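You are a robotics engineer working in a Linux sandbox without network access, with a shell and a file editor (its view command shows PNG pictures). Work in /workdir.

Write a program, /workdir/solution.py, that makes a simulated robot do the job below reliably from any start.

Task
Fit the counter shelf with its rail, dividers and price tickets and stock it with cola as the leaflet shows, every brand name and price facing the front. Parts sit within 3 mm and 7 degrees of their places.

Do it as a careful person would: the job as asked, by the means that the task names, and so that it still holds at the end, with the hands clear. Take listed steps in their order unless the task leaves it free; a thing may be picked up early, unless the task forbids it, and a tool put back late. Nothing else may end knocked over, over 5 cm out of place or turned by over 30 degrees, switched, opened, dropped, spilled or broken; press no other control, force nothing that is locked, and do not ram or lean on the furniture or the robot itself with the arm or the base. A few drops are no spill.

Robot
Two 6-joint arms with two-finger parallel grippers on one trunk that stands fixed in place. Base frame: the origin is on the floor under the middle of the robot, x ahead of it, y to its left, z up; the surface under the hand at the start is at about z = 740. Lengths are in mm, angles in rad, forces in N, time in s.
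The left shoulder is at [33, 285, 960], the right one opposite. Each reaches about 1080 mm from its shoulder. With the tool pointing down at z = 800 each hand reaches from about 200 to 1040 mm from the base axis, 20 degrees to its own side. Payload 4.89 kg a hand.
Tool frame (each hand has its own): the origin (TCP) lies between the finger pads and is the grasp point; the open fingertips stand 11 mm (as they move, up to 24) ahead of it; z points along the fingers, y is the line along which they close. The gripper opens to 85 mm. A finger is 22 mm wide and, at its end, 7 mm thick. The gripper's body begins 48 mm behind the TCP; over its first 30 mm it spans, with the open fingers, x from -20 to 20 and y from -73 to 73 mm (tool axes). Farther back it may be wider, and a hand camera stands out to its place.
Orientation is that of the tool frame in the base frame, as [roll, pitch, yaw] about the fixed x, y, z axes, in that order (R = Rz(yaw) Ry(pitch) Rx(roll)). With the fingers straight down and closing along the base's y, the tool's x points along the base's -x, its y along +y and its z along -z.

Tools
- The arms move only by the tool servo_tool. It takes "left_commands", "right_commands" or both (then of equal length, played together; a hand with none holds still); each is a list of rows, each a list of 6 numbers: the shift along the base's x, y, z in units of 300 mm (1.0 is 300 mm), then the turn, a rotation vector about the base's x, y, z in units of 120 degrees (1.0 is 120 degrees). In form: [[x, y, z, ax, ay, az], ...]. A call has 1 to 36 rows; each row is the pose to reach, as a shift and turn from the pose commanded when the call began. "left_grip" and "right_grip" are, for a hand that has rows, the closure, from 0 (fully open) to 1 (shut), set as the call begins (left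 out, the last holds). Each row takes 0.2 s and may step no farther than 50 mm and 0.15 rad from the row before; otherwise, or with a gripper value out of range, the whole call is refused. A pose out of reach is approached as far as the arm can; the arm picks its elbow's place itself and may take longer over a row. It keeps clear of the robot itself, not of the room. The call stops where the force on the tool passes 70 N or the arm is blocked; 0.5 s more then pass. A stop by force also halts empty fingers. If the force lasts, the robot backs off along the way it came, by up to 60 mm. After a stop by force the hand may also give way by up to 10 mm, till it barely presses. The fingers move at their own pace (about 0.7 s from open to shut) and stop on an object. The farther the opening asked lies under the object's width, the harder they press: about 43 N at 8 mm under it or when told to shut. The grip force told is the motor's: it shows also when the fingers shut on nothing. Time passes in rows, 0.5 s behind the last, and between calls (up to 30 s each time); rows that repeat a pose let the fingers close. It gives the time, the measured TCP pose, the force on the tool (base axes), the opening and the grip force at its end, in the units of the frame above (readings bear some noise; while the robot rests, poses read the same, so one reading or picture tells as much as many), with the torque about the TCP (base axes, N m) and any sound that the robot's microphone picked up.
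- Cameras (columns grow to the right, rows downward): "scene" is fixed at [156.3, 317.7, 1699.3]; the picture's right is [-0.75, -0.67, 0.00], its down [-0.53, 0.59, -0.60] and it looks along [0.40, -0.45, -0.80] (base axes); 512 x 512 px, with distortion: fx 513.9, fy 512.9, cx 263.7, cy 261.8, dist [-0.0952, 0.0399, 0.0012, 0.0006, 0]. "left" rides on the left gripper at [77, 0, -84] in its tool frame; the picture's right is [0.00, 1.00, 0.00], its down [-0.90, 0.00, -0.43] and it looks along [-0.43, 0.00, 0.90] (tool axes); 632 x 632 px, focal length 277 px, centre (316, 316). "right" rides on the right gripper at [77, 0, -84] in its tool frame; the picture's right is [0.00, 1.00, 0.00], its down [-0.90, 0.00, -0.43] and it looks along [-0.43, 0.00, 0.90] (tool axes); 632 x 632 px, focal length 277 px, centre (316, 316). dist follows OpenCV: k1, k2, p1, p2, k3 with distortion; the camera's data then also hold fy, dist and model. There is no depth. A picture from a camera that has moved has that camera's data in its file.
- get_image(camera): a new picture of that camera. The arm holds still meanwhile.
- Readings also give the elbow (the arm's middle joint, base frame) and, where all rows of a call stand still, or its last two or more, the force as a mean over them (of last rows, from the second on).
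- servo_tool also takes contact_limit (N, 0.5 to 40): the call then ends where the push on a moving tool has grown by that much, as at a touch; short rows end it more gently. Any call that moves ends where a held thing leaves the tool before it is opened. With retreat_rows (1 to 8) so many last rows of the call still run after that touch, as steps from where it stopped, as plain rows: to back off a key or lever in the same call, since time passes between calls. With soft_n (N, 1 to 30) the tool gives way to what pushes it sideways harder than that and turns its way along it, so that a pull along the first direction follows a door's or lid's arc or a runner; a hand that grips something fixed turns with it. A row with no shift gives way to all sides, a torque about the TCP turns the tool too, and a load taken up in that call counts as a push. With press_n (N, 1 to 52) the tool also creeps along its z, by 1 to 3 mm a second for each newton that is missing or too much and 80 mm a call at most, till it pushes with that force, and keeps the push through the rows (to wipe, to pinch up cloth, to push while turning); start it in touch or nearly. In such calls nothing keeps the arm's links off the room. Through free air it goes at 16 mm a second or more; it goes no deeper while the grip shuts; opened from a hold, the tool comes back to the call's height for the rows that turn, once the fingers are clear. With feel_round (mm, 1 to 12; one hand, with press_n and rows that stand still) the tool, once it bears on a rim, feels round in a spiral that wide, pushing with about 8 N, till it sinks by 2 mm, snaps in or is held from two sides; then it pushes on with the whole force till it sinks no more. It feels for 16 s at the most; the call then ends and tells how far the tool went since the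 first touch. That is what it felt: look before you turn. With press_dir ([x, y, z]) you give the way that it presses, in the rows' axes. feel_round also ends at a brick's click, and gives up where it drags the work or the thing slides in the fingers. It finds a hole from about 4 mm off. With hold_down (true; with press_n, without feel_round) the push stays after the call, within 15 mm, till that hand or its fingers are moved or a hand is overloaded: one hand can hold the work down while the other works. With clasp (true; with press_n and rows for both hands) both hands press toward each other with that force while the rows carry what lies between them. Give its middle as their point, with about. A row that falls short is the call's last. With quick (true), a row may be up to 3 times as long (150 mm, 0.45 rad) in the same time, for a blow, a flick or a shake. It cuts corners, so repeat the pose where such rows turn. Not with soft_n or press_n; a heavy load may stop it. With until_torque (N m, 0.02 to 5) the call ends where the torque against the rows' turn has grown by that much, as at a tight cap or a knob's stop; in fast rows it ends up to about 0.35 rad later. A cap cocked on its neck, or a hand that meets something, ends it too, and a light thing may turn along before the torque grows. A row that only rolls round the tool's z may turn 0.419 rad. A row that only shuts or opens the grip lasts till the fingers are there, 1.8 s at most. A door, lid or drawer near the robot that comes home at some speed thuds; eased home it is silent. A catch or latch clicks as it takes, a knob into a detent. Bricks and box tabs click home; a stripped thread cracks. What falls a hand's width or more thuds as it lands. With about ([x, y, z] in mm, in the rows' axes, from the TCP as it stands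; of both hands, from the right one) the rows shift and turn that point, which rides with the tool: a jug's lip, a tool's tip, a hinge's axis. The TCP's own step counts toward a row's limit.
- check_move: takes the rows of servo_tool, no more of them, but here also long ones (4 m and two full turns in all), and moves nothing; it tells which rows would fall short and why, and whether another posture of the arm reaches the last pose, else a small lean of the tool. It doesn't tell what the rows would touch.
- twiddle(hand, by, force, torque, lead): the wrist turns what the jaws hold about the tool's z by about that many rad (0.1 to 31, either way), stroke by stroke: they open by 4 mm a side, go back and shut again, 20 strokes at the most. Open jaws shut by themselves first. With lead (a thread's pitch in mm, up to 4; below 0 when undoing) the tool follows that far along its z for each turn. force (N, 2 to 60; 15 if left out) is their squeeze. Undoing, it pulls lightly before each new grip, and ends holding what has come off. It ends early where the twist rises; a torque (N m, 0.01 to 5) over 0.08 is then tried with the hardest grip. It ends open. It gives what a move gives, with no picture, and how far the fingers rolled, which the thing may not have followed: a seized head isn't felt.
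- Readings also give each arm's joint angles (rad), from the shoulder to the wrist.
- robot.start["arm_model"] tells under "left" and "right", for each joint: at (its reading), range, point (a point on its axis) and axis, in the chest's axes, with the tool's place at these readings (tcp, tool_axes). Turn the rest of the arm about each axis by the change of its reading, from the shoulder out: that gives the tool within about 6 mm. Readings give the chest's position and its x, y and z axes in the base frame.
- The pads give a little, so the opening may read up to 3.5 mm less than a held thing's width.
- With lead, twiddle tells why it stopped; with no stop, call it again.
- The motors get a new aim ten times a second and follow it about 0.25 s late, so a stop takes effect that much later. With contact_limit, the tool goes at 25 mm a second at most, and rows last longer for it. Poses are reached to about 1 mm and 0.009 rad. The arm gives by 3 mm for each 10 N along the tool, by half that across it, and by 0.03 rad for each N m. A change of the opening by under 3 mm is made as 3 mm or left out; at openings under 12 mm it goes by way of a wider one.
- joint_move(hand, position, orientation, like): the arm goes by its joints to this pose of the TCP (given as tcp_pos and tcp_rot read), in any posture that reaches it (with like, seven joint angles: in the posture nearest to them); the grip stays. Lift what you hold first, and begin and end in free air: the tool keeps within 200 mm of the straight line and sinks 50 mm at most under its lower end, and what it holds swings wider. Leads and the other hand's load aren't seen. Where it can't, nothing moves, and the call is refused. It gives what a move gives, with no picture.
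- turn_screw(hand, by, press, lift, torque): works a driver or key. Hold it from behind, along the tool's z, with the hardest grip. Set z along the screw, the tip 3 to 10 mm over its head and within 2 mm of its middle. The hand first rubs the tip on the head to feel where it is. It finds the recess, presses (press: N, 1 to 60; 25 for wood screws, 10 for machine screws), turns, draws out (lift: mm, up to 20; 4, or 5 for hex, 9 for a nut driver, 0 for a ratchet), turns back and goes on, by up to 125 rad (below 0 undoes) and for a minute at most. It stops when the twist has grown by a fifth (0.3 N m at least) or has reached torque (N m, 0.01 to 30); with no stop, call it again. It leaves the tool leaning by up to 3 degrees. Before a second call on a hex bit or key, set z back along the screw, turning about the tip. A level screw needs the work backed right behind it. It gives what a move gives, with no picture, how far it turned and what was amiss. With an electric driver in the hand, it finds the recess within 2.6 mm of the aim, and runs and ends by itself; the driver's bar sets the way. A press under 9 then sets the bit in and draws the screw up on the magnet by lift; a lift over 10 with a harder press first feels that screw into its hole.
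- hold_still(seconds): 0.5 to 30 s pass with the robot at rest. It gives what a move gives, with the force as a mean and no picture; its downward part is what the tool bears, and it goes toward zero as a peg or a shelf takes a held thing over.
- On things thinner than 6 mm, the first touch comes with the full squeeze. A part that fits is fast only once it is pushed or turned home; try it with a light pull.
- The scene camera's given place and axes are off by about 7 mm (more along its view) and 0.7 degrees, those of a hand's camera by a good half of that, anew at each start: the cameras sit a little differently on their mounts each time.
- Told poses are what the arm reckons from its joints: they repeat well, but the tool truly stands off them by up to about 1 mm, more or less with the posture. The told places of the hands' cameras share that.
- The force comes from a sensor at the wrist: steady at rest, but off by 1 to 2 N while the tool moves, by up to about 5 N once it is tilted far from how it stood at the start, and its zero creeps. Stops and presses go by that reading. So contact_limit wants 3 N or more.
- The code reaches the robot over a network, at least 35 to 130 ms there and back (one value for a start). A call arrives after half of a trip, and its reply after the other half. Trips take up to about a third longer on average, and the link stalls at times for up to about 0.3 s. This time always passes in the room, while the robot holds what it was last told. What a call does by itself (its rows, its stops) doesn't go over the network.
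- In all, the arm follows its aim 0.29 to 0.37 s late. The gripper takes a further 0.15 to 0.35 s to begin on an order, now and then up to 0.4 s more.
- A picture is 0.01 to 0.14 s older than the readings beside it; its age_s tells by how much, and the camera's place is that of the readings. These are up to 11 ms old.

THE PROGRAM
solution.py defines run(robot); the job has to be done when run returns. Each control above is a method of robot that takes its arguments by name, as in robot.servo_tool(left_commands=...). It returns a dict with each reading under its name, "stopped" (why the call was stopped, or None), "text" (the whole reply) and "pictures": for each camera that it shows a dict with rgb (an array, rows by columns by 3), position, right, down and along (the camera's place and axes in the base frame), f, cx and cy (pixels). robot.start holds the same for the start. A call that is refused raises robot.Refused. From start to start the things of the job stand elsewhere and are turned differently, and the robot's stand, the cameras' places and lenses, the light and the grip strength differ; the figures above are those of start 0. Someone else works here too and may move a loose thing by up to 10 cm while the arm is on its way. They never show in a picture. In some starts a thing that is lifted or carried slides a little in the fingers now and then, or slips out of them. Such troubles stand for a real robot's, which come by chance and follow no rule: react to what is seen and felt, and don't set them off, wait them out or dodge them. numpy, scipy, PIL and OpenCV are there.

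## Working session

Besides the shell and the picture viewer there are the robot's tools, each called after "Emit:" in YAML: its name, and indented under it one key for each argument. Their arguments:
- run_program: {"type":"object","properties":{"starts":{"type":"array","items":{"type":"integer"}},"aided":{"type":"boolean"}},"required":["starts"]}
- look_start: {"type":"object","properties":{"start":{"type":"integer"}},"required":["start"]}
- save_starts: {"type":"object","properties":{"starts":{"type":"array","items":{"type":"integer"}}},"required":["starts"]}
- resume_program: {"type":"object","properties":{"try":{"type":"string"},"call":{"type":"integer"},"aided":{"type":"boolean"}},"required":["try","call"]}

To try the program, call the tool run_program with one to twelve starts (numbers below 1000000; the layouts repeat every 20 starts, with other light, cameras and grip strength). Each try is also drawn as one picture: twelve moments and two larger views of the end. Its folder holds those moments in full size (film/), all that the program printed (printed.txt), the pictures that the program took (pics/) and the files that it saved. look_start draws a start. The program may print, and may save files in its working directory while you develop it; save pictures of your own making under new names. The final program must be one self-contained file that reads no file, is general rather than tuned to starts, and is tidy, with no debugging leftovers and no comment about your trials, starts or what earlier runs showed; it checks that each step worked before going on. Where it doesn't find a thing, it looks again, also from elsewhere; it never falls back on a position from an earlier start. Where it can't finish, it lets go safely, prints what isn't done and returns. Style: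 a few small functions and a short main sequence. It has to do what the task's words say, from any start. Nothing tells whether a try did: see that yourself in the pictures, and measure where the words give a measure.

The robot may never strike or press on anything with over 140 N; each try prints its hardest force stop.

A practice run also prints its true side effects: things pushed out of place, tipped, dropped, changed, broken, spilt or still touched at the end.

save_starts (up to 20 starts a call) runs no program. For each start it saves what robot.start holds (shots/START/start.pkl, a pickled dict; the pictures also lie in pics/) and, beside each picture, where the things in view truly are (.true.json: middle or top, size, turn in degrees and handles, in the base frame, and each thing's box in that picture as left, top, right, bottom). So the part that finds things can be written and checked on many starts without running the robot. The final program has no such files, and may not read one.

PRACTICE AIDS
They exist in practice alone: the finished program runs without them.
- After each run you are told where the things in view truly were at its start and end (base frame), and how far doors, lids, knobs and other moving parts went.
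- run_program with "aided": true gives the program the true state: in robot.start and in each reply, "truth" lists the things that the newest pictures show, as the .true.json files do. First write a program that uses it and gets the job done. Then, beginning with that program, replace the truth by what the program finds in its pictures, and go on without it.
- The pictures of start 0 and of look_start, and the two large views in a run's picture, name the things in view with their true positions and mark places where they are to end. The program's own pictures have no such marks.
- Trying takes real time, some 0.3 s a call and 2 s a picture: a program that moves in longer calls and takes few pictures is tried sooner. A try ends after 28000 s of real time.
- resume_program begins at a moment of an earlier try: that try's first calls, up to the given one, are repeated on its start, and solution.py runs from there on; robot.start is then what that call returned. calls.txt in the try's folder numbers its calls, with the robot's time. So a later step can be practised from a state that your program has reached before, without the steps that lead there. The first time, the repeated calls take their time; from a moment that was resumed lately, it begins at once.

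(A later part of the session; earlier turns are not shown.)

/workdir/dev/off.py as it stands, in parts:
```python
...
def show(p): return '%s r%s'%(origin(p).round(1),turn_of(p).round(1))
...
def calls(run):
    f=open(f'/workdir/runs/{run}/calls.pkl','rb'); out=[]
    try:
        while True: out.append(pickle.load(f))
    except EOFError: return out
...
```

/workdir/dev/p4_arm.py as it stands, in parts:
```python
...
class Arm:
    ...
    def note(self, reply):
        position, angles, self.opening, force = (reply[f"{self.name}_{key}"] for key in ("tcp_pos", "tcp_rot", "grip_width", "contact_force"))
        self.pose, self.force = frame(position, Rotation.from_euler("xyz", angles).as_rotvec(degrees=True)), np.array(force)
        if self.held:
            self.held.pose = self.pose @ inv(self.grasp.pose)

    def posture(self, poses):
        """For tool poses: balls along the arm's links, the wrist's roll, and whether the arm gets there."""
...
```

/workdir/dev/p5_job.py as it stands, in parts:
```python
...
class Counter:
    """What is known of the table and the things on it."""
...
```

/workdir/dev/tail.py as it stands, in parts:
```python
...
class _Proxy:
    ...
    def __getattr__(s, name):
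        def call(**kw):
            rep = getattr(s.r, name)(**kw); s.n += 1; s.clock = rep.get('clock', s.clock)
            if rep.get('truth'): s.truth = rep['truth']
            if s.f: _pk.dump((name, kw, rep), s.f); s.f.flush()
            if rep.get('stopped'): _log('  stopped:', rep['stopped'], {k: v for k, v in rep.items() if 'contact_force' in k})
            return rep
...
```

```bash
cd /workdir; for r in runs/013_start*; do echo $r; awk '/SURVEY$/{s=1} /SURVEYED/{s=0} !s||/fixture|False/' $r/log.txt | cut -c1-200; done
```

```text
runs/013_start1
[18 29s 28s]   fixture shelf [525.8  -3.1 740. ] r[ 0.   0.  -0.4] 0.46
[43 79s 111s]   fixture other [791.5 -11.2 740. ] r[0.  0.  3.6] 0.79
[43 79s 111s] SURVEYED [[260.0, -730.0], [910.0, 690.0]] [527.    0.3 740. ] r[ 0.  0. -0.]  ['[3.3 3.  7.7] r[-0.  -0.   0.3]', '[-0.   2.7  6. ] r[ 0.2  0.6 -0.2]'] 14 things
[43 79s 112s] PLAN rail [376.1  28.9 770.5] r[ 0.   0.  -2.2] ('right', 'tilts 0 0', 5.0, '[482.2   0.3 792.5] r[ 0.  0. -0.]')
[50 124s 141s]   taken [375.9  28.2 770.5] r[ 0.   0.  -2.2] 0.82 4.8 ERR [-0.1  0.2 -0.5] yaw -0.2 tilt 0.0/0
[56 133s 152s]   shelf [526.6   0.1 740. ] r[ 0.  0. -0.] 0.67 ERR [-0.4  0.1  0. ] yaw -0.0 tilt 0.0/0
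[56 133s 152s]   measure rail True [469.6  -0.9 847. ] r[ 0.2  0.2 -0.3] [0.5, 0.47]  2 ERR [-0.4 -0.9  0. ] yaw -0.3 tilt 0.3/0
[64 148s 166s]   stopped: stopped in row 13 (right hand): the force on the tool changed by as much as was asked; the commanded pose now lies on the row's line, as far along as the tool got {'left_cont
[69 157s 174s]   shelf [526.7   0.2 740. ] r[ 0.  0. -0.] 0.65 ERR [-0.3  0.2  0. ] yaw -0.0 tilt 0.0/0
[69 157s 174s]   measure rail True [482.3   0.6 792.5] r[ 0.  0. -0.] [0.68, 0.66, 0.63, 0.63]  2 ERR [0.3 0.6 0.5] yaw -0.0 tilt 0.0/0
[69 157s 174s] DELIVERED rail [0.16]
[69 157s 177s] PLAN divider [343.6 121.8 778. ] r[ 0.   0.  87.8] ('left', 'tilts 0 0', 4.0, '[547.1  86.2 800. ] r[  0.   0. 180.]')
[78 180s 194s]   taken [343.8 121.1 778. ] r[ 0.   0.  87.5] 0.77 4.0 ERR [-0.2 -0.9  0. ] yaw 0.5 tilt 0.0/0
[86 196s 219s]   shelf [526.7   0.2 740. ] r[0. 0. 0.] 0.67 ERR [-0.3  0.2  0. ] yaw 0.0 tilt 0.0/0
[86 196s 219s]   measure divider True [533.9  86.4 858.8] r[ -0.4  -0.3 179.9] [0.62, 0.59]  2 ERR [-0.1  0.4  0.8] yaw -0.1 tilt 0.3/0
[95 212s 240s]   stopped: stopped in row 19 (left hand): the force on the tool changed by as much as was asked; the commanded pose now lies on the row's line, as far along as the tool got {'left_conta
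[101 220s 248s]   shelf [526.9   0.2 740. ] r[0. 0. 0.] 0.62 ERR [-0.1  0.2  0. ] yaw 0.0 tilt 0.0/0
[101 220s 248s]   measure divider True [548.4  86.4 800. ] r[  -0.    -0.  -179.8] [0.64, 0.61, 0.58, 0.58]  2 ERR [0.4 0.4 0. ] yaw 0.2 tilt 0.0/0
[101 220s 248s] DELIVERED divider [0.4]
[101 220s 251s] PLAN divider [336.6 -61.8 778. ] r[ 0.   0.  87.8] ('right', 'tilts 0 0', 4.0, '[547.3   0.2 800. ] r[0. 0. 0.]')
[110 244s 267s]   taken [336.4 -62.2 778. ] r[ 0.   0.  87.9] 0.85 4.0 ERR [ 0.4 -0.2  0. ] yaw -0.1 tilt 0.0/0
[118 258s 290s]   shelf [527.1   0.5 740. ] r[ 0.  0. -0.] 0.75 ERR [0.1 0.5 0. ] yaw -0.0 tilt 0.0/0
[118 258s 290s]   measure divider True [536.8   0.3 858.6] r[ 0.  -0.1  0.3] [0.41, 0.42]  2 ERR [0.8 0.3 0.6] yaw 0.3 tilt 0.1/0
[127 274s 309s]   stopped: stopped in row 19 (right hand): the force on the tool changed by as much as was asked; the commanded pose now lies on the row's line, as far along as the tool got {'left_con
[133 282s 316s]   shelf [527.1   0.5 740. ] r[ 0.  0. -0.] 0.72 ERR [0.1 0.5 0. ] yaw -0.0 tilt 0.0/0
[133 282s 316s]   measure divider True [548.9   0.5 798.1] r[0.4 0.1 0.2] [0.66, 0.56, 0.4, 0.4]  2 ERR [ 0.9  0.5 -1.9] yaw 0.2 tilt 0.4/0
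[133 282s 316s] DELIVERED divider [0.79]
[133 282s 316s] PLAN divider [548.9   0.5 798.1] r[0.4 0.1 0.2] ('right', 'tilts 0 0', 4.0, '[547.5   0.5 800. ] r[ 0.  0. -0.]')
[141 295s 327s]   taken [548.7   0.6 798.1] r[0.4 0.1 0.2] 0.86 4.0 ERR [ 0.7  0.6 -1.9] yaw 0.2 tilt 0.4/0
[147 301s 336s]   shelf [526.8   0.5 740. ] r[ 0.  0. -0.] 0.72 ERR [-0.2  0.5  0. ] yaw -0.0 tilt 0.0/0
[147 301s 336s]   measure divider True [535.9   0.2 859.8] r[-0.  -0.8 -0.2] [0.38, 0.48]  2 ERR [ 0.9  0.2 -0.2] yaw -0.2 tilt 0.8/0
[157 319s 357s]   stopped: stopped in row 20 (right hand): the force on the tool changed by as much as was asked; the commanded pose now lies on the row's line, as far along as the tool got {'left_con
[163 326s 365s]   shelf [526.9   0.4 740. ] r[0. 0. 0.] 0.71 ERR [-0.1  0.4  0. ] yaw 0.0 tilt 0.0/0
[163 326s 365s]   measure divider True [548.5   0.2 798.3] r[ 0.4  0.1 -0.1] [0.66, 0.66, 0.42, 0.46]  2 ERR [ 0.5  0.2 -1.7] yaw -0.1 tilt 0.5/0
[163 326s 365s] DELIVERED divider [0.69]
[163 326s 368s] PLAN divider [308.1 131.5 778. ] r[ 0.   0.  87.8] ('left', 'tilts 0 0', 4.0, '[547.3 -85.6 800. ] r[  -0.   -0. -180.]')
[172 349s 385s]   taken [307.5 131.2 778. ] r[ 0.   0.  87.9] 0.54 4.0 ERR [-0.5  0.2  0. ] yaw -0.1 tilt 0.0/0
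[180 367s 410s]   shelf [527.    0.2 740. ] r[ 0.   0.  -0.1] 0.70 ERR [0.  0.2 0. ] yaw -0.1 tilt 0.0/0
[180 367s 410s]   measure divider True [536.4 -84.9 858.8] r[   0.2    0.8 -179.9] [0.36, 0.38]  2 ERR [0.4 0.1 0.8] yaw 0.1 tilt 0.5/0
[188 382s 428s]   stopped: stopped in row 19 (left hand): the force on the tool changed by as much as was asked; the commanded pose now lies on the row's line, as far along as the tool got {'left_cont
[194 390s 436s]   shelf [526.9   0.5 740. ] r[ 0.  0. -0.] 0.64 ERR [-0.1  0.5  0. ] yaw -0.0 tilt 0.0/0
[194 390s 437s]   measure divider True [548.5 -85.4 800. ] r[  -0.   -0. -180.] [0.5, 0.65, 0.57, 0.61]  2 ERR [0.5 0.6 0. ] yaw 0.0 tilt 0.0/0
[194 390s 437s] DELIVERED divider [0.41]
[194 390s 438s] PLAN can [ 614.2 -278.4  807. ] r[  0.    0.  131.1] ('right', 'tilts 0 0', 53.0, '[577.4 -42.5 837. ] r[ 0.  0. -0.]')
[203 413s 454s]   taken [ 613.7 -278.4  807. ] r[  0.    0.  131.1] 0.67 52.8 ERR [-0.3  0.6  0. ] yaw 0.1 tilt 0.0/0
[210 429s 473s]   shelf [527.1   0.5 740. ] r[ 0.  0. -0.] 0.75 ERR [0.1 0.5 0. ] yaw -0.0 tilt 0.0/0
[210 429s 473s]   measure can True [565.7 -42.1 916.6] r[0.1 0.2 0.1] [0.56, 0.54] lead 36 2 ERR [ 0.7  0.9 -0.4] yaw 0.1 tilt 0.2/0
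[218 447s 490s]   shelf [527.1   0.5 740. ] r[0. 0. 0.] 0.77 ERR [0.1 0.5 0. ] yaw 0.0 tilt 0.0/0
[218 447s 490s]   measure can True [577.2 -42.5 837. ] r[0. 0. 0.] [0.59, 0.58, 0.57, 0.57] lead 13 2 ERR [0.2 0.5 0. ] yaw -1.0 tilt 0.0/0
[218 447s 490s] DELIVERED can [0.16]
[218 447s 491s] PLAN can [ 638.7 -393.9  807. ] r[  0.    0.  134.4] ('right', 'tilts 0 0', 53.0, '[ 577.6 -128.5  837. ] r[0. 0. 0.]')
[227 466s 505s]   taken [ 638.3 -394.   807. ] r[  0.    0.  134.4] 0.66 52.8 ERR [-0.7 -0.   0. ] yaw 0.4 tilt 0.0/0
[233 479s 520s]   shelf [527.    0.3 740. ] r[ 0.  0. -0.] 0.75 ERR [0.  0.3 0. ] yaw -0.0 tilt 0.0/0
[233 479s 520s]   measure can True [ 565.7 -128.9  917.1] r[ 0.1 -0.  -2. ] [0.58, 0.58] lead 29 2 ERR [ 0.7  0.1 -0.9] yaw -1.0 tilt 0.1/0
[236 488s 528s]   stopped: stopped in row 8 (right hand): the force on the tool changed by as much as was asked; the commanded pose now lies on the row's line, as far along as the tool got {'left_cont
[241 496s 535s]   shelf [527.1   0.3 740. ] r[0. 0. 0.] 0.75 ERR [0.1 0.3 0. ] yaw 0.0 tilt 0.0/0
[241 496s 535s]   measure can True [ 577.5 -127.4  837. ] r[0. 0. 1.] [0.57, 0.61, 0.57, 0.6] lead 10 2 ERR [0.5 0.6 0. ] yaw 0.0 tilt 0.0/0
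[241 496s 535s] DELIVERED can [0.43]
[241 496s 539s] PLAN bottle [693.4 151.7 838. ] r[  -0.    -0.  -127.3] ('left', 'tilts 0 0', 30.0, '[577.6  43.3 868. ] r[0. 0. 0.]')
[250 519s 555s]   taken [693.7 151.6 838. ] r[  -0.    -0.  -127.3] 0.36 31.2 ERR [ 0.7 -0.4  0. ] yaw 0.7 tilt 0.0/0
[259 539s 580s]   shelf [527.1   0.5 740. ] r[0. 0. 0.] 0.76 ERR [0.1 0.5 0. ] yaw 0.0 tilt 0.0/0
[259 539s 580s]   measure bottle True [565.8  45.  946.8] r[ 0.6 -0.1 -0.6] [0.28, 0.28] lead 11 2 ERR [-0.2 -0.  -1.2] yaw 0.4 tilt 0.6/0
[268 558s 597s]   shelf [527.    0.5 740. ] r[ 0.  0. -0.] 0.75 ERR [-0.   0.5  0. ] yaw -0.0 tilt 0.0/0
[268 558s 597s]   measure bottle True [577.4  45.7 868. ] r[ 0.  0. -0.] [0.29, 0.28, 0.29, 0.29] lead 9 2 ERR [-0.6  0.7  0. ] yaw -0.0 tilt 0.0/0
[268 558s 597s] DELIVERED bottle [0.71]
[268 558s 597s] PLAN bottle [577.4  45.7 868. ] r[ 0.  0. -0.] ('left', 'tilts 0 0', 30.0, '[577.5  43.5 868. ] r[ 0.  0. -0.]')
[274 568s 605s]   taken [577.4  45.5 868. ] r[ 0.  0. -0.] 0.36 30.0 ERR [-0.6  0.5  0. ] yaw -0.0 tilt 0.0/0
[280 576s 616s]   shelf [527.1   0.3 740. ] r[ 0.  0. -0.] 0.75 ERR [0.1 0.3 0. ] yaw -0.0 tilt 0.0/0
[280 576s 616s]   measure bottle True [566.   43.9 947. ] r[ 0.5 -0.1  2.4] [0.21, 0.22] lead 13 2 ERR [ 1.   0.9 -1. ] yaw 2.4 tilt 0.6/0
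[289 595s 634s]   shelf [527.1   0.4 740. ] r[ 0.  0. -0.] 0.75 ERR [0.1 0.4 0. ] yaw -0.0 tilt 0.0/0
[289 595s 634s]   measure bottle True [577.2  43.4 868. ] r[ 0.  0. -2.] [0.31, 0.32, 0.29, 0.31] lead 8 2 ERR [0.2 0.4 0. ] yaw -0.0 tilt 0.0/0
[289 595s 634s] DELIVERED bottle [0.29]
[289 595s 634s] PLAN bottle [519.2 263.1 838. ] r[ 0.   0.  12.9] ('left', 'tilts 0 0', 30.0, '[577.6 129.4 868. ] r[ 0.  0. -0.]')
[296 608s 643s]   taken [519.3 263.6 838. ] r[ 0.   0.  12.9] 0.49 31.2 ERR [ 0.3 -0.4  0. ] yaw -2.1 tilt 0.0/0
[302 618s 655s]   shelf [526.9   0.5 740. ] r[0. 0. 0.] 0.76 ERR [-0.1  0.5  0. ] yaw 0.0 tilt 0.0/0
[302 618s 655s]   measure bottle True [565.5 130.1 947. ] r[0.5 0.  3.5] [0.31, 0.32] lead 12 2 ERR [ 0.5  1.1 -1. ] yaw 1.5 tilt 0.5/0
[305 626s 664s]   stopped: stopped in row 8 (left hand): the force on the tool changed by as much as was asked; the commanded pose now lies on the row's line, as far along as the tool got {'left_conta
[311 636s 673s]   shelf [526.9   0.5 740. ] r[0. 0. 0.] 0.79 ERR [-0.1  0.5  0. ] yaw 0.0 tilt 0.0/0
[311 636s 673s]   measure bottle True [577.6 129.3 868. ] r[ 0.  0. -1.] [0.33, 0.32, 0.33, 0.33] lead 7 2 ERR [-0.4  0.3  0. ] yaw 0.0 tilt 0.0/0
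[311 636s 673s] DELIVERED bottle [0.14]
[311 636s 674s] PLAN can [ 340.5 -279.1  807. ] r[  0.    0.  107.4] ('right', 'tilts 0 0', 53.0, '[517.4 -42.5 837. ] r[0. 0. 0.]')
[319 654s 687s]   taken [ 340.3 -279.4  807. ] r[  0.    0.  107.4] 0.70 52.8 ERR [0.3 0.6 0. ] yaw 0.4 tilt 0.0/0
[326 669s 703s]   shelf [526.9   0.3 740. ] r[0. 0. 0.] 0.79 ERR [-0.1  0.3  0. ] yaw 0.0 tilt 0.0/0
[326 669s 703s]   measure can True [504.8 -42.1 915.8] r[0.1 0.  0.1] [0.54, 0.54] lead 37 2 ERR [ 0.8  0.9 -0.2] yaw 0.1 tilt 0.1/0
[334 687s 719s]   shelf [527.    0.5 740. ] r[ 0.  0. -0.] 0.76 ERR [-0.   0.5  0. ] yaw -0.0 tilt 0.0/0
[334 687s 719s]   measure can True [516.2 -42.7 837. ] r[ 0.  0. -0.] [0.57, 0.59, 0.56, 0.57] lead 15 2 ERR [0.2 0.3 0. ] yaw -0.0 tilt 0.0/0
[334 687s 719s] DELIVERED can [0.44]
[334 687s 719s] PLAN can [ 484.9 -419.   807. ] r[  0.    0.  -12.5] ('right', 'tilts 0 0', 53.0, '[ 517.4 -128.5  837. ] r[ 0.  0. -0.]')
[342 702s 731s]   taken [ 485.3 -419.2  807. ] r[  0.    0.  -12.5] 0.67 52.8 ERR [ 0.3 -0.2  0. ] yaw -0.5 tilt 0.0/0
[347 711s 741s]   shelf [527.1   0.3 740. ] r[ 0.   0.  -0.1] 0.82 ERR [0.1 0.3 0. ] yaw -0.1 tilt 0.0/0
[347 711s 742s]   measure can True [ 506.2 -127.5  916.9] r[ 0.4 -0.2 -0.1] [0.56, 0.58] lead 28 2 ERR [ 1.2  0.5 -0.1] yaw -0.1 tilt 0.4/0
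[350 720s 750s]   stopped: stopped in row 8 (right hand): the force on the tool changed by as much as was asked; the commanded pose now lies on the row's line, as far along as the tool got {'left_cont
[355 729s 757s]   shelf [527.    0.3 740. ] r[ 0.   0.  -0.1] 0.79 ERR [0.  0.3 0. ] yaw -0.1 tilt 0.0/0
[355 729s 758s]   measure can True [ 517.9 -127.8  837. ] r[ 0.   0.  -0.1] [0.55, 0.55, 0.54, 0.54] lead 11 2 ERR [-0.1  0.2  0. ] yaw -0.1 tilt 0.0/0
[355 729s 758s] DELIVERED can [0.34]
[355 729s 762s] PLAN bottle [682.3 313.5 838. ] r[  0.   0. 165.] ('left', 'tilts 0 0', 30.0, '[517.6  43.3 868. ] r[ 0.   0.  -0.1]')
[365 755s 779s]   taken [682.5 313.5 838. ] r[  0.   0. 165.] 0.53 31.2 ERR [0.5 0.5 0. ] yaw -1.0 tilt 0.0/0
[373 776s 806s]   shelf [526.8   0.4 740. ] r[0.  0.  0.1] 0.77 ERR [-0.2  0.4  0. ] yaw 0.1 tilt 0.0/0
[373 776s 806s]   measure bottle True [506.6  43.9 946.6] r[ 0.3 -0.1  2.5] [0.29, 0.29] lead 10 2 ERR [ 0.6  0.9 -1.4] yaw 1.5 tilt 0.3/0
[376 785s 815s]   stopped: stopped in row 8 (left hand): the force on the tool changed by as much as was asked; the commanded pose now lies on the row's line, as far along as the tool got {'left_conta
[382 795s 824s]   shelf [526.8   0.4 740. ] r[0. 0. 0.] 0.78 ERR [-0.2  0.4  0. ] yaw 0.0 tilt 0.0/0
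[382 795s 824s]   measure bottle True [517.1  43.1 868. ] r[ 0.  0. -1.] [0.36, 0.34, 0.33, 0.34] lead 7 2 ERR [0.1 0.1 0. ] yaw 0.0 tilt 0.0/0
[382 795s 824s] DELIVERED bottle [0.14]
[382 795s 824s] PLAN bottle [602. 386. 838.] r[ 0.   0.  93.7] ('left', 'tilts 0 0', 30.0, '[517.3 129.4 868. ] r[0. 0. 0.]')
[389 808s 834s]   taken [602.3 386.2 838. ] r[ 0.   0.  93.7] 0.52 31.2 ERR [0.3 0.2 0. ] yaw -0.3 tilt 0.0/0
[395 820s 848s]   shelf [526.7   0.7 740. ] r[ 0.  0. -0.] 0.76 ERR [-0.3  0.7  0. ] yaw -0.0 tilt 0.0/0
[395 820s 848s]   measure bottle True [505.2 130.1 946.4] r[0.2 0.4 2.3] [0.3, 0.31] lead 10 2 ERR [ 0.2  1.1 -1.6] yaw 2.3 tilt 0.5/1
[398 829s 858s]   stopped: stopped in row 8 (left hand): the force on the tool changed by as much as was asked; the commanded pose now lies on the row's line, as far along as the tool got {'left_conta
[404 839s 867s]   shelf [526.9   0.4 740. ] r[0. 0. 0.] 0.78 ERR [-0.1  0.4  0. ] yaw 0.0 tilt 0.0/0
[404 839s 867s]   measure bottle True [515.6 128.2 868. ] r[ 0.  0. -1.] [0.39, 0.38, 0.34, 0.35] lead 6 2 ERR [0.6 0.2 0. ] yaw 0.0 tilt 0.0/0
[404 839s 867s] DELIVERED bottle [0.72]
[404 839s 867s] PLAN bottle [515.6 128.2 868. ] r[ 0.  0. -1.] ('left', 'tilts 0 0', 30.0, '[517.4 129.4 868. ] r[0. 0. 0.]')
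[410 849s 875s]   taken [515.4 128.4 868. ] r[ 0.  0. -1.] 0.50 30.0 ERR [0.4 0.4 0. ] yaw 0.0 tilt 0.0/0
[416 859s 887s]   shelf [527.    0.6 740. ] r[0. 0. 0.] 0.77 ERR [-0.   0.6  0. ] yaw 0.0 tilt 0.0/0
[416 859s 887s]   measure bottle True [505.5 130.  946.4] r[ 0.3  0.4 -0.6] [0.27, 0.27] lead 13 2 ERR [ 0.5  0.  -0.6] yaw -0.6 tilt 0.5/0
[425 878s 906s]   shelf [526.9   0.5 740. ] r[0. 0. 0.] 0.81 ERR [-0.1  0.5  0. ] yaw 0.0 tilt 0.0/0
[425 878s 906s]   measure bottle True [517.2 130.3 868. ] r[0. 0. 0.] [0.39, 0.39, 0.38, 0.37] lead 8 2 ERR [0.2 0.3 0. ] yaw -1.0 tilt 0.0/0
[425 878s 906s] DELIVERED bottle [0.28]
[439 910s 930s]   measure yellow ticket True [ 298.6 -108.9  773. ] r[ 0.   0.  -3.1] [0.79, 0.78, 0.77, 0.77] lead 1 3 ERR [-0.4  0.1  0. ] yaw -1.1 tilt 0.0/0
[439 910s 931s] PLAN yellow ticket [ 298.6 -108.9  773. ] r[ 0.   0.  -3.1] ('right', 'tilts 0 0', 56.0, '[447.3  86.4 771. ] r[0. 0. 0.]')
[448 929s 945s]   taken [ 298.8 -108.6  773. ] r[ 0.   0.  -2.5] 0.81 56.0 ERR [-0.2 -0.6  0. ] yaw -0.5 tilt 0.0/0
[456 942s 960s]   shelf [527.5   0.2 740. ] r[ 0.   0.  -0.2] 0.72 ERR [0.5 0.2 0. ] yaw -0.2 tilt 0.0/0
[456 942s 960s]   measure yellow ticket True [437.1  87.3 808.9] r[-0.3  0.5 -0.3] [0.72, 0.7] lead 0 2 ERR [ 1.1  0.3 -2.1] yaw -0.3 tilt 0.6/0
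[458 948s 967s]   stopped: stopped in row 14 (right hand): the force on the tool changed by as much as was asked; the commanded pose now lies on the row's line, as far along as the tool got {'left_con
[464 958s 976s]   shelf [527.5   0.3 740. ] r[ 0.   0.  -0.1] 0.77 ERR [0.5 0.3 0. ] yaw -0.1 tilt 0.0/0
[464 958s 976s]   measure yellow ticket True [447.6  86.8 771. ] r[ 0.   0.  -0.1] [0.77, 0.67, 0.76, 0.59] lead 1 2 ERR [-0.4 -0.2  0. ] yaw -0.1 tilt 0.0/0
< truncated lines 129-180 >
...] PLAN rail [574.6  62.1 770.5] r[0. 0. 1.] ('left', 'tilts 0 0', 5.0, '[682.3  49.9 792.5] r[ 0.  0. -0.]')
[52 124s 139s]   taken [574.3  62.1 770.5] r[0. 0. 1.] 0.78 4.7 ERR [-0.7  0.1 -0.5] yaw 0.0 tilt 0.0/0
[57 132s 148s]   shelf [726.9  50.2 740. ] r[0. 0. 0.] 0.67 ERR [-0.1  0.2  0. ] yaw 0.0 tilt 0.0/0
[57 132s 149s]   measure rail True [670.8  51.2 848.2] r[1.  0.1 0.3] [0.34, 0.47]  2 ERR [-0.2  0.2  0.2] yaw 0.3 tilt 1.0/0
[68 151s 168s]   stopped: stopped in row 13 (left hand): the force on the tool changed by as much as was asked; the commanded pose now lies on the row's line, as far along as the tool got {'left_conta
[73 159s 175s]   shelf [727.   50.2 740. ] r[0.  0.  0.1] 0.71 ERR [-0.   0.2  0. ] yaw 0.1 tilt 0.0/0
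[73 159s 175s]   measure rail True [681.6  51.  792.5] r[0. 0. 0.] [0.73, 0.66, 0.62, 0.62]  2 ERR [-0.4 -0.   0.5] yaw 0.0 tilt 0.0/0
[73 159s 175s] DELIVERED rail [0.34]
[73 159s 178s] PLAN divider [536.8 153.1 778. ] r[  0.    0.  -88.9] ('left', 'tilts 0 0', 4.0, '[747.3 136.2 800. ] r[0.  0.  0.1]')
[81 176s 191s]   taken [536.6 152.8 778. ] r[  0.    0.  -88.8] 0.86 3.9 ERR [-0.4 -0.2  0. ] yaw 0.2 tilt 0.0/0
[87 189s 212s]   shelf [727.1  50.  740. ] r[0.  0.  0.1] 0.75 ERR [ 0.1 -0.   0. ] yaw 0.1 tilt 0.0/0
[87 189s 212s]   measure divider True [734.6 136.6 859.2] r[-0.2 -0.   0.2] [0.53, 0.52]  2 ERR [-0.4 -0.4  1.2] yaw 0.2 tilt 0.2/0
[96 205s 232s]   stopped: stopped in row 19 (left hand): the force on the tool changed by as much as was asked; the commanded pose now lies on the row's line, as far along as the tool got {'left_conta
[101 214s 241s]   shelf [727.1  50.  740. ] r[0.  0.  0.1] 0.74 ERR [0.1 0.  0. ] yaw 0.1 tilt 0.0/0
[101 214s 241s]   measure divider True [748.2 136.  800. ] r[0.  0.  0.1] [0.57, 0.61, 0.56, 0.57]  2 ERR [ 0.2  0.  -0. ] yaw 0.1 tilt 0.0/0
[101 214s 241s] DELIVERED divider [0.27]
[101 214s 244s] PLAN divider [540.2 -30.7 778. ] r[  0.    0.  -88.9] ('left', 'tilts 0 0', 4.0, '[747.5  50.  800. ] r[0.  0.  0.1]')
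[109 233s 258s]   taken [539.8 -31.  778. ] r[  0.   0. -89.] 0.85 3.9 ERR [-0.2  0.   0. ] yaw 0.0 tilt 0.0/0
[115 246s 278s]   shelf [726.9  50.  740. ] r[0. 0. 0.] 0.70 ERR [-0.1 -0.   0. ] yaw 0.0 tilt 0.0/0
[115 246s 278s]   measure divider True [735.1  50.1 858.9] r[-0.1  0.1  0. ] [0.57, 0.58]  2 ERR [0.1 0.1 0.9] yaw 0.0 tilt 0.1/0
[124 262s 297s]   stopped: stopped in row 19 (left hand): the force on the tool changed by as much as was asked; the commanded pose now lies on the row's line, as far along as the tool got {'left_cont
[129 270s 305s]   shelf [726.9  49.8 740. ] r[0. 0. 0.] 0.73 ERR [-0.1 -0.2  0. ] yaw 0.0 tilt 0.0/0
[129 270s 305s]   measure divider True [747.8  49.7 800. ] r[ 0.  0. -0.] [0.59, 0.51, 0.56, 0.56]  2 ERR [-0.2 -0.3 -0. ] yaw -0.0 tilt 0.0/0
[129 270s 305s] DELIVERED divider [0.18]
[129 270s 308s] PLAN divider [500.8 160.7 778. ] r[ 0.   0.  91.1] ('left', 'tilts 0 0', 4.0, '[747.3 -36.2 800. ] r[  -0.   -0. -180.]')
[137 289s 322s]   taken [500.5 160.5 778. ] r[ 0.  0. 91.] 0.84 3.9 ERR [-0.5 -0.5  0. ] yaw -0.0 tilt 0.0/0
[144 303s 345s]   shelf [726.9  49.6 740. ] r[ 0.  0. -0.] 0.70 ERR [-0.1 -0.4  0. ] yaw -0.0 tilt 0.0/0
[144 303s 345s]   measure divider True [735.3 -36.4 858.4] r[ -0.1   0.3 179.9] [0.6, 0.6]  2 ERR [ 0.3 -0.4  0.4] yaw -0.1 tilt 0.2/0
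[153 319s 365s]   stopped: stopped in row 19 (left hand): the force on the tool changed by as much as was asked; the commanded pose now lies on the row's line, as far along as the tool got {'left_cont
[159 327s 372s]   shelf [726.8  49.8 740. ] r[0. 0. 0.] 0.75 ERR [-0.2 -0.2  0. ] yaw 0.0 tilt 0.0/0
[159 327s 372s]   measure divider True [748.6 -36.1 800. ] r[  0.    0.  179.9] [0.65, 0.5, 0.65, 0.65]  2 ERR [ 0.6 -0.1 -0. ] yaw -0.1 tilt 0.0/0
[159 327s 372s] DELIVERED divider [0.44]
[159 327s 373s] PLAN can [886.3  26.6 807. ] r[  0.    0.  -32.6] ('left', 'tilts 14 15', 53.0, '[777.3   6.8 837. ] r[0. 0. 0.]')
[167 343s 385s]   taken [885.9  26.1 807. ] r[  0.    0.  -32.6] 0.71 52.8 ERR [-0.1 -0.9  0. ] yaw -1.6 tilt 0.0/0
[173 353s 397s]   shelf [727.   49.8 740. ] r[0.  0.  0.1] 0.76 ERR [ 0.  -0.2  0. ] yaw 0.1 tilt 0.0/0
[173 353s 397s]   measure can True [765.1   7.1 918.1] r[0.1 0.1 0.1] [0.52, 0.59] lead 38 2 ERR [ 0.1 -0.9  0.1] yaw -0.9 tilt 0.1/0
[176 362s 406s]   stopped: stopped in row 8 (left hand): the force on the tool changed by as much as was asked; the commanded pose now lies on the row's line, as far along as the tool got {'left_conta
[181 369s 413s]   shelf [726.9  49.6 740. ] r[0. 0. 0.] 0.76 ERR [-0.1 -0.4  0. ] yaw 0.0 tilt 0.0/0
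[181 369s 413s]   measure can True [778.2   7.3 837. ] r[0. 0. 0.] [0.61, 0.64, 0.59, 0.6] lead 33 2 ERR [ 0.2 -0.7  0. ] yaw -1.0 tilt 0.0/0
[181 369s 413s] DELIVERED can [0.34]
[181 369s 413s] PLAN can [ 783.2 -305.9  807. ] r[  0.    0.  -82.8] ('right', 'tilts 0 0', 53.0, '[777.5 -79.4 837. ] r[0. 0. 0.]')
[190 389s 428s]   taken [ 782.5 -305.8  807. ] r[  0.    0.  -82.8] 0.67 52.8 ERR [0.5 0.2 0. ] yaw -0.8 tilt 0.0/0
[196 400s 441s]   shelf [727.   49.6 740. ] r[0. 0. 0.] 0.83 ERR [ 0.  -0.4  0. ] yaw 0.0 tilt 0.0/0
[196 400s 441s]   measure can True [764.5 -80.2 916.6] r[ 0.2  0.2 -1.3] [0.55, 0.54] lead 24 2 ERR [-0.5 -1.2  0.6] yaw -2.3 tilt 0.2/0
[204 418s 458s]   shelf [727.3  49.6 740. ] r[0.  0.  0.1] 0.85 ERR [ 0.3 -0.4  0. ] yaw 0.1 tilt 0.0/0
[204 418s 458s]   measure can True [777.6 -78.  837. ] r[0.  0.  1.1] [0.67, 0.66, 0.64, 0.63] lead 10 2 ERR [ 0.6 -0.   0. ] yaw -0.9 tilt 0.0/0
[204 418s 458s] DELIVERED can [0.45]
[204 418s 458s] PLAN bottle [762.2 298.4 838. ] r[  0.    0.  118.6] ('left', 'tilts 0 0', 30.0, '[777.8  92.7 868. ] r[0.  0.  0.1]')
[214 440s 474s]   taken [762.4 298.7 838. ] r[  0.    0.  118.6] 0.49 29.9 ERR [ 0.4 -0.3  0. ] yaw -0.4 tilt 0.0/0
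[220 452s 489s]   shelf [727.2  49.9 740. ] r[0.  0.  0.1] 0.73 ERR [ 0.2 -0.1  0. ] yaw 0.1 tilt 0.0/0
[220 452s 489s]   measure bottle True [767.5  92.8 947. ] r[ 0.1 -0.1 -1.9] [0.23, 0.24] lead 17 2 ERR [ 1.5 -0.2 -1. ] yaw -1.9 tilt 0.1/0
[223 462s 499s]   stopped: stopped in row 8 (left hand): the force on the tool changed by as much as was asked; the commanded pose now lies on the row's line, as far along as the tool got {'left_conta
[228 470s 507s]   shelf [727.  50. 740.] r[0. 0. 0.] 0.74 ERR [-0.  0.  0.] yaw 0.0 tilt 0.0/0
[228 470s 507s]   measure bottle True [776.5  92.8 868. ] r[0. 0. 0.] [0.29, 0.3, 0.3, 0.3] lead 12 2 ERR [-0.5 -0.2 -0. ] yaw -2.0 tilt 0.0/0
[228 470s 507s] DELIVERED bottle [0.31]
[228 470s 510s] PLAN bottle [880.9 337.2 838. ] r[ -0.   -0.  -93.3] ('left', 'tilts 0 0', 30.0, '[777.4 179.  868. ] r[0. 0. 0.]')
[235 487s 523s]   taken [881.4 337.6 838. ] r[ -0.   -0.  -93.3] 0.48 31.2 ERR [ 0.4 -0.4  0. ] yaw -2.3 tilt 0.0/0
[242 502s 542s]   shelf [727.3  50.5 740. ] r[0.  0.  0.1] 0.83 ERR [0.3 0.5 0. ] yaw 0.1 tilt 0.0/0
[242 502s 542s]   measure bottle True [765.7 179.9 947.7] r[ 0.2 -0.1  0.9] [0.31, 0.34] lead 14 2 ERR [ 0.7 -0.1 -0.3] yaw -2.1 tilt 0.2/1
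[251 521s 560s]   shelf [727.2  50.4 740. ] r[0.  0.  0.1] 0.81 ERR [0.2 0.4 0. ] yaw 0.1 tilt 0.0/0
[251 521s 560s]   measure bottle True [777. 181. 868.] r[0.  0.  0.1] [0.31, 0.28, 0.32, 0.31] lead 11 2 ERR [-0.  0. -0.] yaw -1.9 tilt 0.0/0
[251 521s 560s] DELIVERED bottle [0.52]
[251 521s 560s] PLAN can [ 525.8 -209.6  807. ] r[ 0.   0.  38.3] ('right', 'tilts 0 0', 53.0, '[717.8   7.4 837. ] r[0.  0.  0.1]')
[259 539s 573s]   taken [ 526.1 -209.8  807. ] r[ 0.   0.  38.3] 0.72 52.8 ERR [0.1 0.2 0. ] yaw -0.7 tilt 0.0/0
[266 550s 586s]   shelf [727.1  50.1 740. ] r[0. 0. 0.] 0.77 ERR [0.1 0.1 0. ] yaw 0.0 tilt 0.0/0
[266 550s 586s]   measure can True [705.    6.1 918.2] r[0.2 0.5 0. ] [0.53, 0.56] lead 29 2 ERR [-1.   0.1  0.2] yaw 0.0 tilt 0.6/0
[269 560s 594s]   stopped: stopped in row 9 (right hand): the force on the tool changed by as much as was asked; the commanded pose now lies on the row's line, as far along as the tool got {'left_cont
[274 568s 601s]   shelf [727.1  50.  740. ] r[0.  0.  0.1] 0.76 ERR [ 0.1 -0.   0. ] yaw 0.1 tilt 0.0/0
[274 568s 601s]   measure can True [719.1   6.2 837. ] r[ 0.   0.  -0.9] [0.64, 0.65, 0.59, 0.58] lead 13 2 ERR [ 0.1  0.2 -0. ] yaw -0.9 tilt 0.0/0
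[274 568s 601s] DELIVERED can [0.53]
[274 568s 602s] PLAN can [ 907.2 -299.2  807. ] r[  0.    0.  178.8] ('right', 'tilts 0 0', 53.0, '[717.7 -79.1 837. ] r[0.  0.  0.1]')
[282 585s 614s]   taken [ 906.4 -298.4  807. ] r[  0.    0.  178.8] 0.67 52.8 ERR [-0.6  0.6  0. ] yaw 0.8 tilt 0.0/0
[288 598s 630s]   shelf [727.   49.7 740. ] r[0. 0. 0.] 0.75 ERR [ 0.  -0.3  0. ] yaw 0.0 tilt 0.0/0
[288 598s 630s]   measure can True [705.2 -80.6 917.6] r[-0.5  0.4 -3.4] [0.56, 0.58] lead 30 2 ERR [ 0.2 -0.6  0.6] yaw -3.4 tilt 0.7/0
[291 607s 640s]   stopped: stopped in row 8 (right hand): the force on the tool changed by as much as was asked; the commanded pose now lies on the row's line, as far along as the tool got {'left_cont
[296 616s 647s]   shelf [727.   49.8 740. ] r[0. 0. 0.] 0.79 ERR [ 0.  -0.2  0. ] yaw 0.0 tilt 0.0/0
[296 616s 647s]   measure can True [718.3 -78.6 837. ] r[0. 0. 3.] [0.6, 0.61, 0.57, 0.57] lead 10 2 ERR [ 0.3  0.4 -0. ] yaw 0.0 tilt 0.0/0
[296 616s 647s] DELIVERED can [0.43]
[296 616s 648s] PLAN bottle [631.  312.6 838. ] r[  -0.    -0.  -115.1] ('left', 'tilts 0 0', 30.0, '[717.5  92.8 868. ] r[0. 0. 0.]')
[305 636s 663s]   taken [631.3 312.7 838. ] r[  -0.    -0.  -115.1] 0.48 29.9 ERR [ 0.3 -0.3  0. ] yaw -0.1 tilt 0.0/0
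[312 650s 680s]   shelf [727.2  50.5 740. ] r[0.  0.  0.1] 0.78 ERR [0.2 0.5 0. ] yaw 0.1 tilt 0.0/0
[312 650s 680s]   measure bottle True [706.   93.4 946.9] r[ 0.  -0.4  0.9] [0.28, 0.28] lead 13 2 ERR [ 1.   0.4 -1.1] yaw 0.9 tilt 0.4/0
[320 668s 697s]   shelf [727.2  50.5 740. ] r[0.  0.  0.1] 0.80 ERR [0.2 0.5 0. ] yaw 0.1 tilt 0.0/0
[320 668s 697s]   measure bottle True [717.4  93.4 868. ] r[ 0.   0.  -0.9] [0.35, 0.34, 0.33, 0.32] lead 8 2 ERR [ 0.4 -0.6 -0. ] yaw -0.9 tilt 0.0/0
[320 668s 697s] DELIVERED bottle [0.14]
[320 668s 698s] PLAN bottle [619.5 431.6 838. ] r[ 0.   0.  86.3] ('left', 'tilts 0 0', 30.0, '[717.4 179.5 868. ] r[0.  0.  0.1]')
[327 681s 708s]   taken [619.8 431.6 838. ] r[ 0.   0.  86.3] 0.51 31.2 ERR [-0.2 -0.4  0. ] yaw -1.7 tilt 0.0/0
[332 691s 720s]   shelf [727.2  50.8 740. ] r[0.  0.  0.2] 0.70 ERR [0.2 0.8 0. ] yaw 0.2 tilt 0.0/0
[332 691s 720s]   measure bottle True [705.6 179.5 947.8] r[ 0.2 -0.2 -0.8] [0.37, 0.38] lead 16 2 ERR [ 0.6 -0.5 -0.2] yaw -2.8 tilt 0.3/0
[340 709s 737s]   shelf [727.2  50.8 740. ] r[0.  0.  0.2] 0.76 ERR [0.2 0.8 0. ] yaw 0.2 tilt 0.0/0
[340 709s 737s]   measure bottle True [717.7 181.2 868. ] r[0.  0.  1.2] [0.4, 0.41, 0.39, 0.41] lead 11 2 ERR [-0.3  0.2 -0. ] yaw -1.8 tilt 0.0/0
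[340 709s 737s] DELIVERED bottle [0.53]
[354 740s 761s]   measure yellow ticket True [505.2 -79.3 773. ] r[0.  0.  0.9] [0.75, 0.75, 0.74, 0.73] lead 1 3 ERR [ 0.2 -0.3  0. ] yaw -0.1 tilt 0.0/0
[354 740s 761s] PLAN yellow ticket [505.2 -79.3 773. ] r[0.  0.  0.9] ('left', 'tilts 0 0', 56.0, '[647.4 136.5 771. ] r[0.  0.  0.2]')
[363 762s 776s]   taken [505.  -79.5 773. ] r[0.  0.  0.7] 0.81 55.9 ERR [ 0.  -0.5  0. ] yaw -0.3 tilt 0.0/0
[369 772s 787s]   shelf [728.1  50.3 740. ] r[0. 0. 0.] 0.70 ERR [1.1 0.3 0. ] yaw 0.0 tilt 0.0/0
[369 772s 787s]   measure yellow ticket True [635.4 136.6 810.9] r[-0.1 -0.4  0.3] [0.62, 0.62] lead 0 2 ERR [ 0.4 -0.4 -0.1] yaw 0.3 tilt 0.4/0
[371 777s 793s]   stopped: stopped in row 15 (left hand): the force on the tool changed by as much as was asked; the commanded pose now lies on the row's line, as far along as the tool got {'left_cont
[377 787s 802s]   shelf [727.6  50.  740. ] r[ 0.  0. -0.] 0.76 ERR [ 0.6 -0.   0. ] yaw -0.0 tilt 0.0/0
[377 787s 802s]   measure yellow ticket True [648.1 136.  771. ] r[0.  0.  0.2] [0.74, 0.66, 0.74, 0.65] lead 0 2 ERR [ 0.1 -0.  -0. ] yaw 0.2 tilt 0.0/0
[377 787s 802s] DELIVERED yellow ticket [1.0]
[392 815s 824s]   measure yellow ticket True [646.7 136.4 765. ] r[180.   3.  -0.] [0.55, 0.36, 0.42, 0.51] lead 1 3 ERR [-1.3  0.4 -6. ] yaw 1.9 tilt 180.0/0
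[392 815s 824s] PLAN yellow ticket [646.7 136.4 765. ] r[180.   3.  -0.] None
[406 845s 847s]   measure yellow ticket True [646.9 136.4 765. ] r[180.   4.  -0.] [0.46, 0.46, 0.45, 0.32] lead 1 3 ERR [-1.1  0.4 -6. ] yaw 2.5 tilt 180.0/0
[406 845s 847s] PLAN yellow ticket [646.9 136.4 765. ] r[180.   4.  -0.] None
[406 845s 847s] TROUBLE no yellow ticket can be gripped {'support': 0.62, 'scores': [(0.73, 0.46), (0.73, 0.46), (0.63, 0.45), (0.62, 0.32)], 'label': 'lead 1'}
[452 927s 932s]   fixture other [997.9 148.5 740. ] r[ 0.   0.  -4.1] 0.91
[452 927s 932s] SURVEYED [[180.0, -680.0], [1100.0, 740.0]] [727.1  49.8 740. ] r[0. 0. 0.]  ['[-3.1  3.4  2.2] r[0.2 0.1 0.2]', '[-0.5  3.7  2.3] r[ 0.2 -0.   0.2]'] 14 things
[464 970s 962s]   measure yellow ticket True [648.1 136.6 770.5] r[-179.9   -0.2   -0.1] [0.44, 0.44, 0.51, 0.41] lead 0 3 ERR [ 0.1  0.6 -0.5] yaw 0.1 tilt 179.9/0
[464 970s 962s] PLAN yellow ticket [648.1 136.6 770.5] r[-179.9   -0.2   -0.1] None
[478 999s 985s]   measure yellow ticket True [648.2 135.7 770.5] r[-179.9   -0.9   -0.1] [0.47, 0.47, 0.5, 0.4] lead 0 3 ERR [ 0.2 -0.3 -0.5] yaw 0.6 tilt 179.9/0
[478 999s 985s] PLAN yellow ticket [648.2 135.7 770.5] r[-179.9   -0.9   -0.1] None
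[478 999s 985s] TROUBLE no yellow ticket can be gripped {'support': 0.71, 'scores': [(0.74, 0.47), (0.75, 0.47), (0.72, 0.5), (0.71, 0.4)], 'label': 'lead 0'}
[524 1081s 1072s]   fixture other [997.5 148.6 740. ] r[ 0.   0.  -4.1] 0.89
[524 1081s 1072s] SURVEYED [[180.0, -680.0], [1100.0, 740.0]] [727.1  50.  740. ] r[0. 0. 0.]  ['[-3.1  3.4  2.2] r[0.2 0.1 0.2]', '[-0.5  3.7  2.3] r[ 0.2 -0.   0.2]'] 14 things
[536 1125s 1103s]   measure yellow ticket True [646.7 137.  765. ] r[180.    3.8  -0. ] [0.36, 0.48, 0.39, 0.44] lead 1 3 ERR [-1.3  1.  -6. ] yaw 2.4 tilt 180.0/0
[536 1125s 1103s] PLAN yellow ticket [646.7 137.  765. ] r[180.    3.8  -0. ] None
[550 1154s 1126s]   measure yellow ticket True [646.8 136.6 765. ] r[180.    3.3  -0. ] [0.52, 0.52, 0.51, 0.42] lead 1 3 ERR [-1.2  0.6 -6. ] yaw 2.1 tilt 180.0/0
[550 1154s 1126s] PLAN yellow ticket [646.8 136.6 765. ] r[180.    3.3  -0. ] None
[550 1154s 1126s] TROUBLE no yellow ticket can be gripped {'support': 0.65, 'scores': [(0.76, 0.52), (0.75, 0.52), (0.7, 0.51), (0.65, 0.42)], 'label': 'lead 1'}
[550 1154s 1126s] Traceback (most recent call last):
  File "solution.py", line 1199, in run
    try: _run(_P)
         ~~~~^^^^
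  File "solution.py", line 1131, in run
    advance(counter, place)
    ~~~~~~~^^^^^^^^^^^^^^^^
  File "solution.py", line 1095, in advance
    raise Trouble(f"no {place.kind.name} can be gripped")
          ~~~~~~~^^^^^^^^^^^^^^^^^^^^^^^^^^^^^^^^^^^^^^^^
  File "solution.py", line 1207, in _tinit2
    if _n[0]>=3: raise RuntimeError('dev stop')
                 ^^^^^^^^^^^^^^^^^^^^^^^^^^^^^^
RuntimeError: dev stop
```

```bash
cd /workdir; sed -i "s/_log('  stopped:', rep\['stopped'\], {k: v for k, v in rep.items() if 'contact_force' in k})/'changed by as much' in rep['stopped'] or _log('  stopped:', rep['stopped'][:120])/" dev/tail.py; grep -n -A1 -B3 TROUBLE runs/013_start1/log.txt | grep -v stopped | cut -c1-170 | tail -14; python - <<'EOF'
import sys; sys.path.insert(0,'dev')
from off import *
C=calls('013_start1'); c=Counter(type('R',(),dict(start=C[0][2])))
for i in range(len(C)-6,len(C)):
    n,kw,r=C[i]
    if n=='servo_tool':
        h='left' if 'left_commands' in kw else 'right'; a=c.arms[h=='right']; a.note(r)
        print(i,h,len(kw[h+'_commands']),(np.array(kw[h+'_commands'][-1])*[300,300,300,120,120,120]).round(),show(a.pose),r[h+'_joint angles'],a.posture(a.pose).roll.round(), r['text'].split('\n')[-1][:150])
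EOF
```

```text
144-[479 992s 1002s] PLAN yellow ticket [446.3  87.  765. ] r[180.   3.  -0.] None
145-[493 1022s 1026s]   measure yellow ticket True [446.2  86.9 765. ] r[180.    2.4  -0. ] [0.42, 0.46, 0.4, 0.34] lead 1 3 ERR [-1.8 -0.1 -6. ] yaw 1.5 tilt 180.0/0
146-[493 1022s 1026s] PLAN yellow ticket [446.2  86.9 765. ] r[180.    2.4  -0. ] None
147:[493 1022s 1026s] TROUBLE no yellow ticket can be gripped {'support': 0.66, 'scores': [(0.7, 0.42), (0.76, 0.46), (0.57, 0.4), (0.66, 0.34)], 'label': 'lead 1'}
148-[500 1037s 1036s] SURVEY
--
167-[566 1183s 1171s]   measure yellow ticket True [447.6  86.5 770.5] r[ 0.4  0.  -0.1] [0.43, 0.43, 0.48, 0.31] lead 0 3 ERR [-0.4 -0.5 -0.5] yaw -0.1 tilt 0.4/0
168-[566 1183s 1172s] PLAN yellow ticket [447.6  86.5 770.5] r[ 0.4  0.  -0.1] ('left', 'tilts 0 0', 56.0, '[370. 350. 765.] r[0. 0. 0.]')
169-[574 1201s 1186s]   taken [447.7  86.6 770.5] r[ 0.4  0.  -0. ] 0.71 56.0 ERR [-0.3  0.6 -0.5] yaw -0.0 tilt 0.4/0
170:[580 1216s 1203s] TROUBLE the right arm did not get there: None {'support': 0.71, 'scores': [(0.69, 0.43), (0.69, 0.43), (0.72, 0.48), (0.61, 0.31)], 'label': 'lead 0
171:[581 1217s 1204s] TROUBLE the right arm did not get there: None {'support': 0.71, 'scores': [(0.69, 0.43), (0.69, 0.43), (0.72, 0.48), (0.61, 0.31)], 'label': 'lead 0
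172-[581 1217s 1204s] Traceback (most recent call last):
576 left 7 [-128.  142.    0.   -0.    0.    0.] [319.1 228.3 834.4] r[   0.7 -179.5   -0.9] [0.215, -0.119, 0.0, 2.58, 2.45, 1.58, 0.223] -13.0 chest axes: [[1.0, 0.0001, 0.0], [-0.0001, 1.0, 0.0], [0.0, 0.0, 1.0]]
577 left 7 [ 39. 122.   0.  -0.  -0.   0.] [357.4 349.7 834.4] r[   0.7 -179.5   -0.9] [-0.211, -0.171, 0.0, 2.621, 2.443, 1.583, -0.204] 12.0 chest axes: [[1.0, 0.0, 0.0], [0.0, 1.0, 0.0], [0.0, 0.0, 1.0]]
578 left 1 [  0.   0. -25.  -0.  -0.   0.] [357.  349.3 809.3] r[   0.6 -179.8   -0.6] [-0.215, -0.077, 0.0, 2.658, 2.58, 1.58, -0.208] 12.0 chest axes: [[1.0, 0.0, 0.0], [0.0, 1.0, 0.0], [0.0, 0.0, 1.0]]
579 right 20 [-255.  571. -113.   -6.  -22.   -1.] [ 214.1  121.6 1016.9] r[  1.6 157.9  -8.8] [1.222, 0.211, 0.0, 1.719, 1.955, 1.967, 1.236] 71.0 chest axes: [[1.0, 0.0, 0.0], [0.0, 1.0, -0.0001], [0.0, 0.0001, 1.0]]
580 right 8 [-102.  228.  -45.    6.   -8.    2.] [ 200.   154.5 1010.2] r[  1.7 156.6  -7.5] [1.271, 0.283, 0.0, 1.651, 1.958, 1.986, 1.288] 74.0 chest axes: [[1.0, 0.0, 0.0], [0.0, 1.0, 0.0001], [0.0, -0.0001, 1.0]]
581 right 1 [ 0.  0. 10.  0. -0.  0.] [ 200.1  154.4 1010.3] r[  1.7 156.6  -7.6] [1.271, 0.281, 0.0, 1.653, 1.96, 1.986, 1.286] 74.0 chest axes: [[1.0, 0.0, 0.0], [0.0, 1.0, 0.0], [0.0, 0.0, 1.0]]
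```

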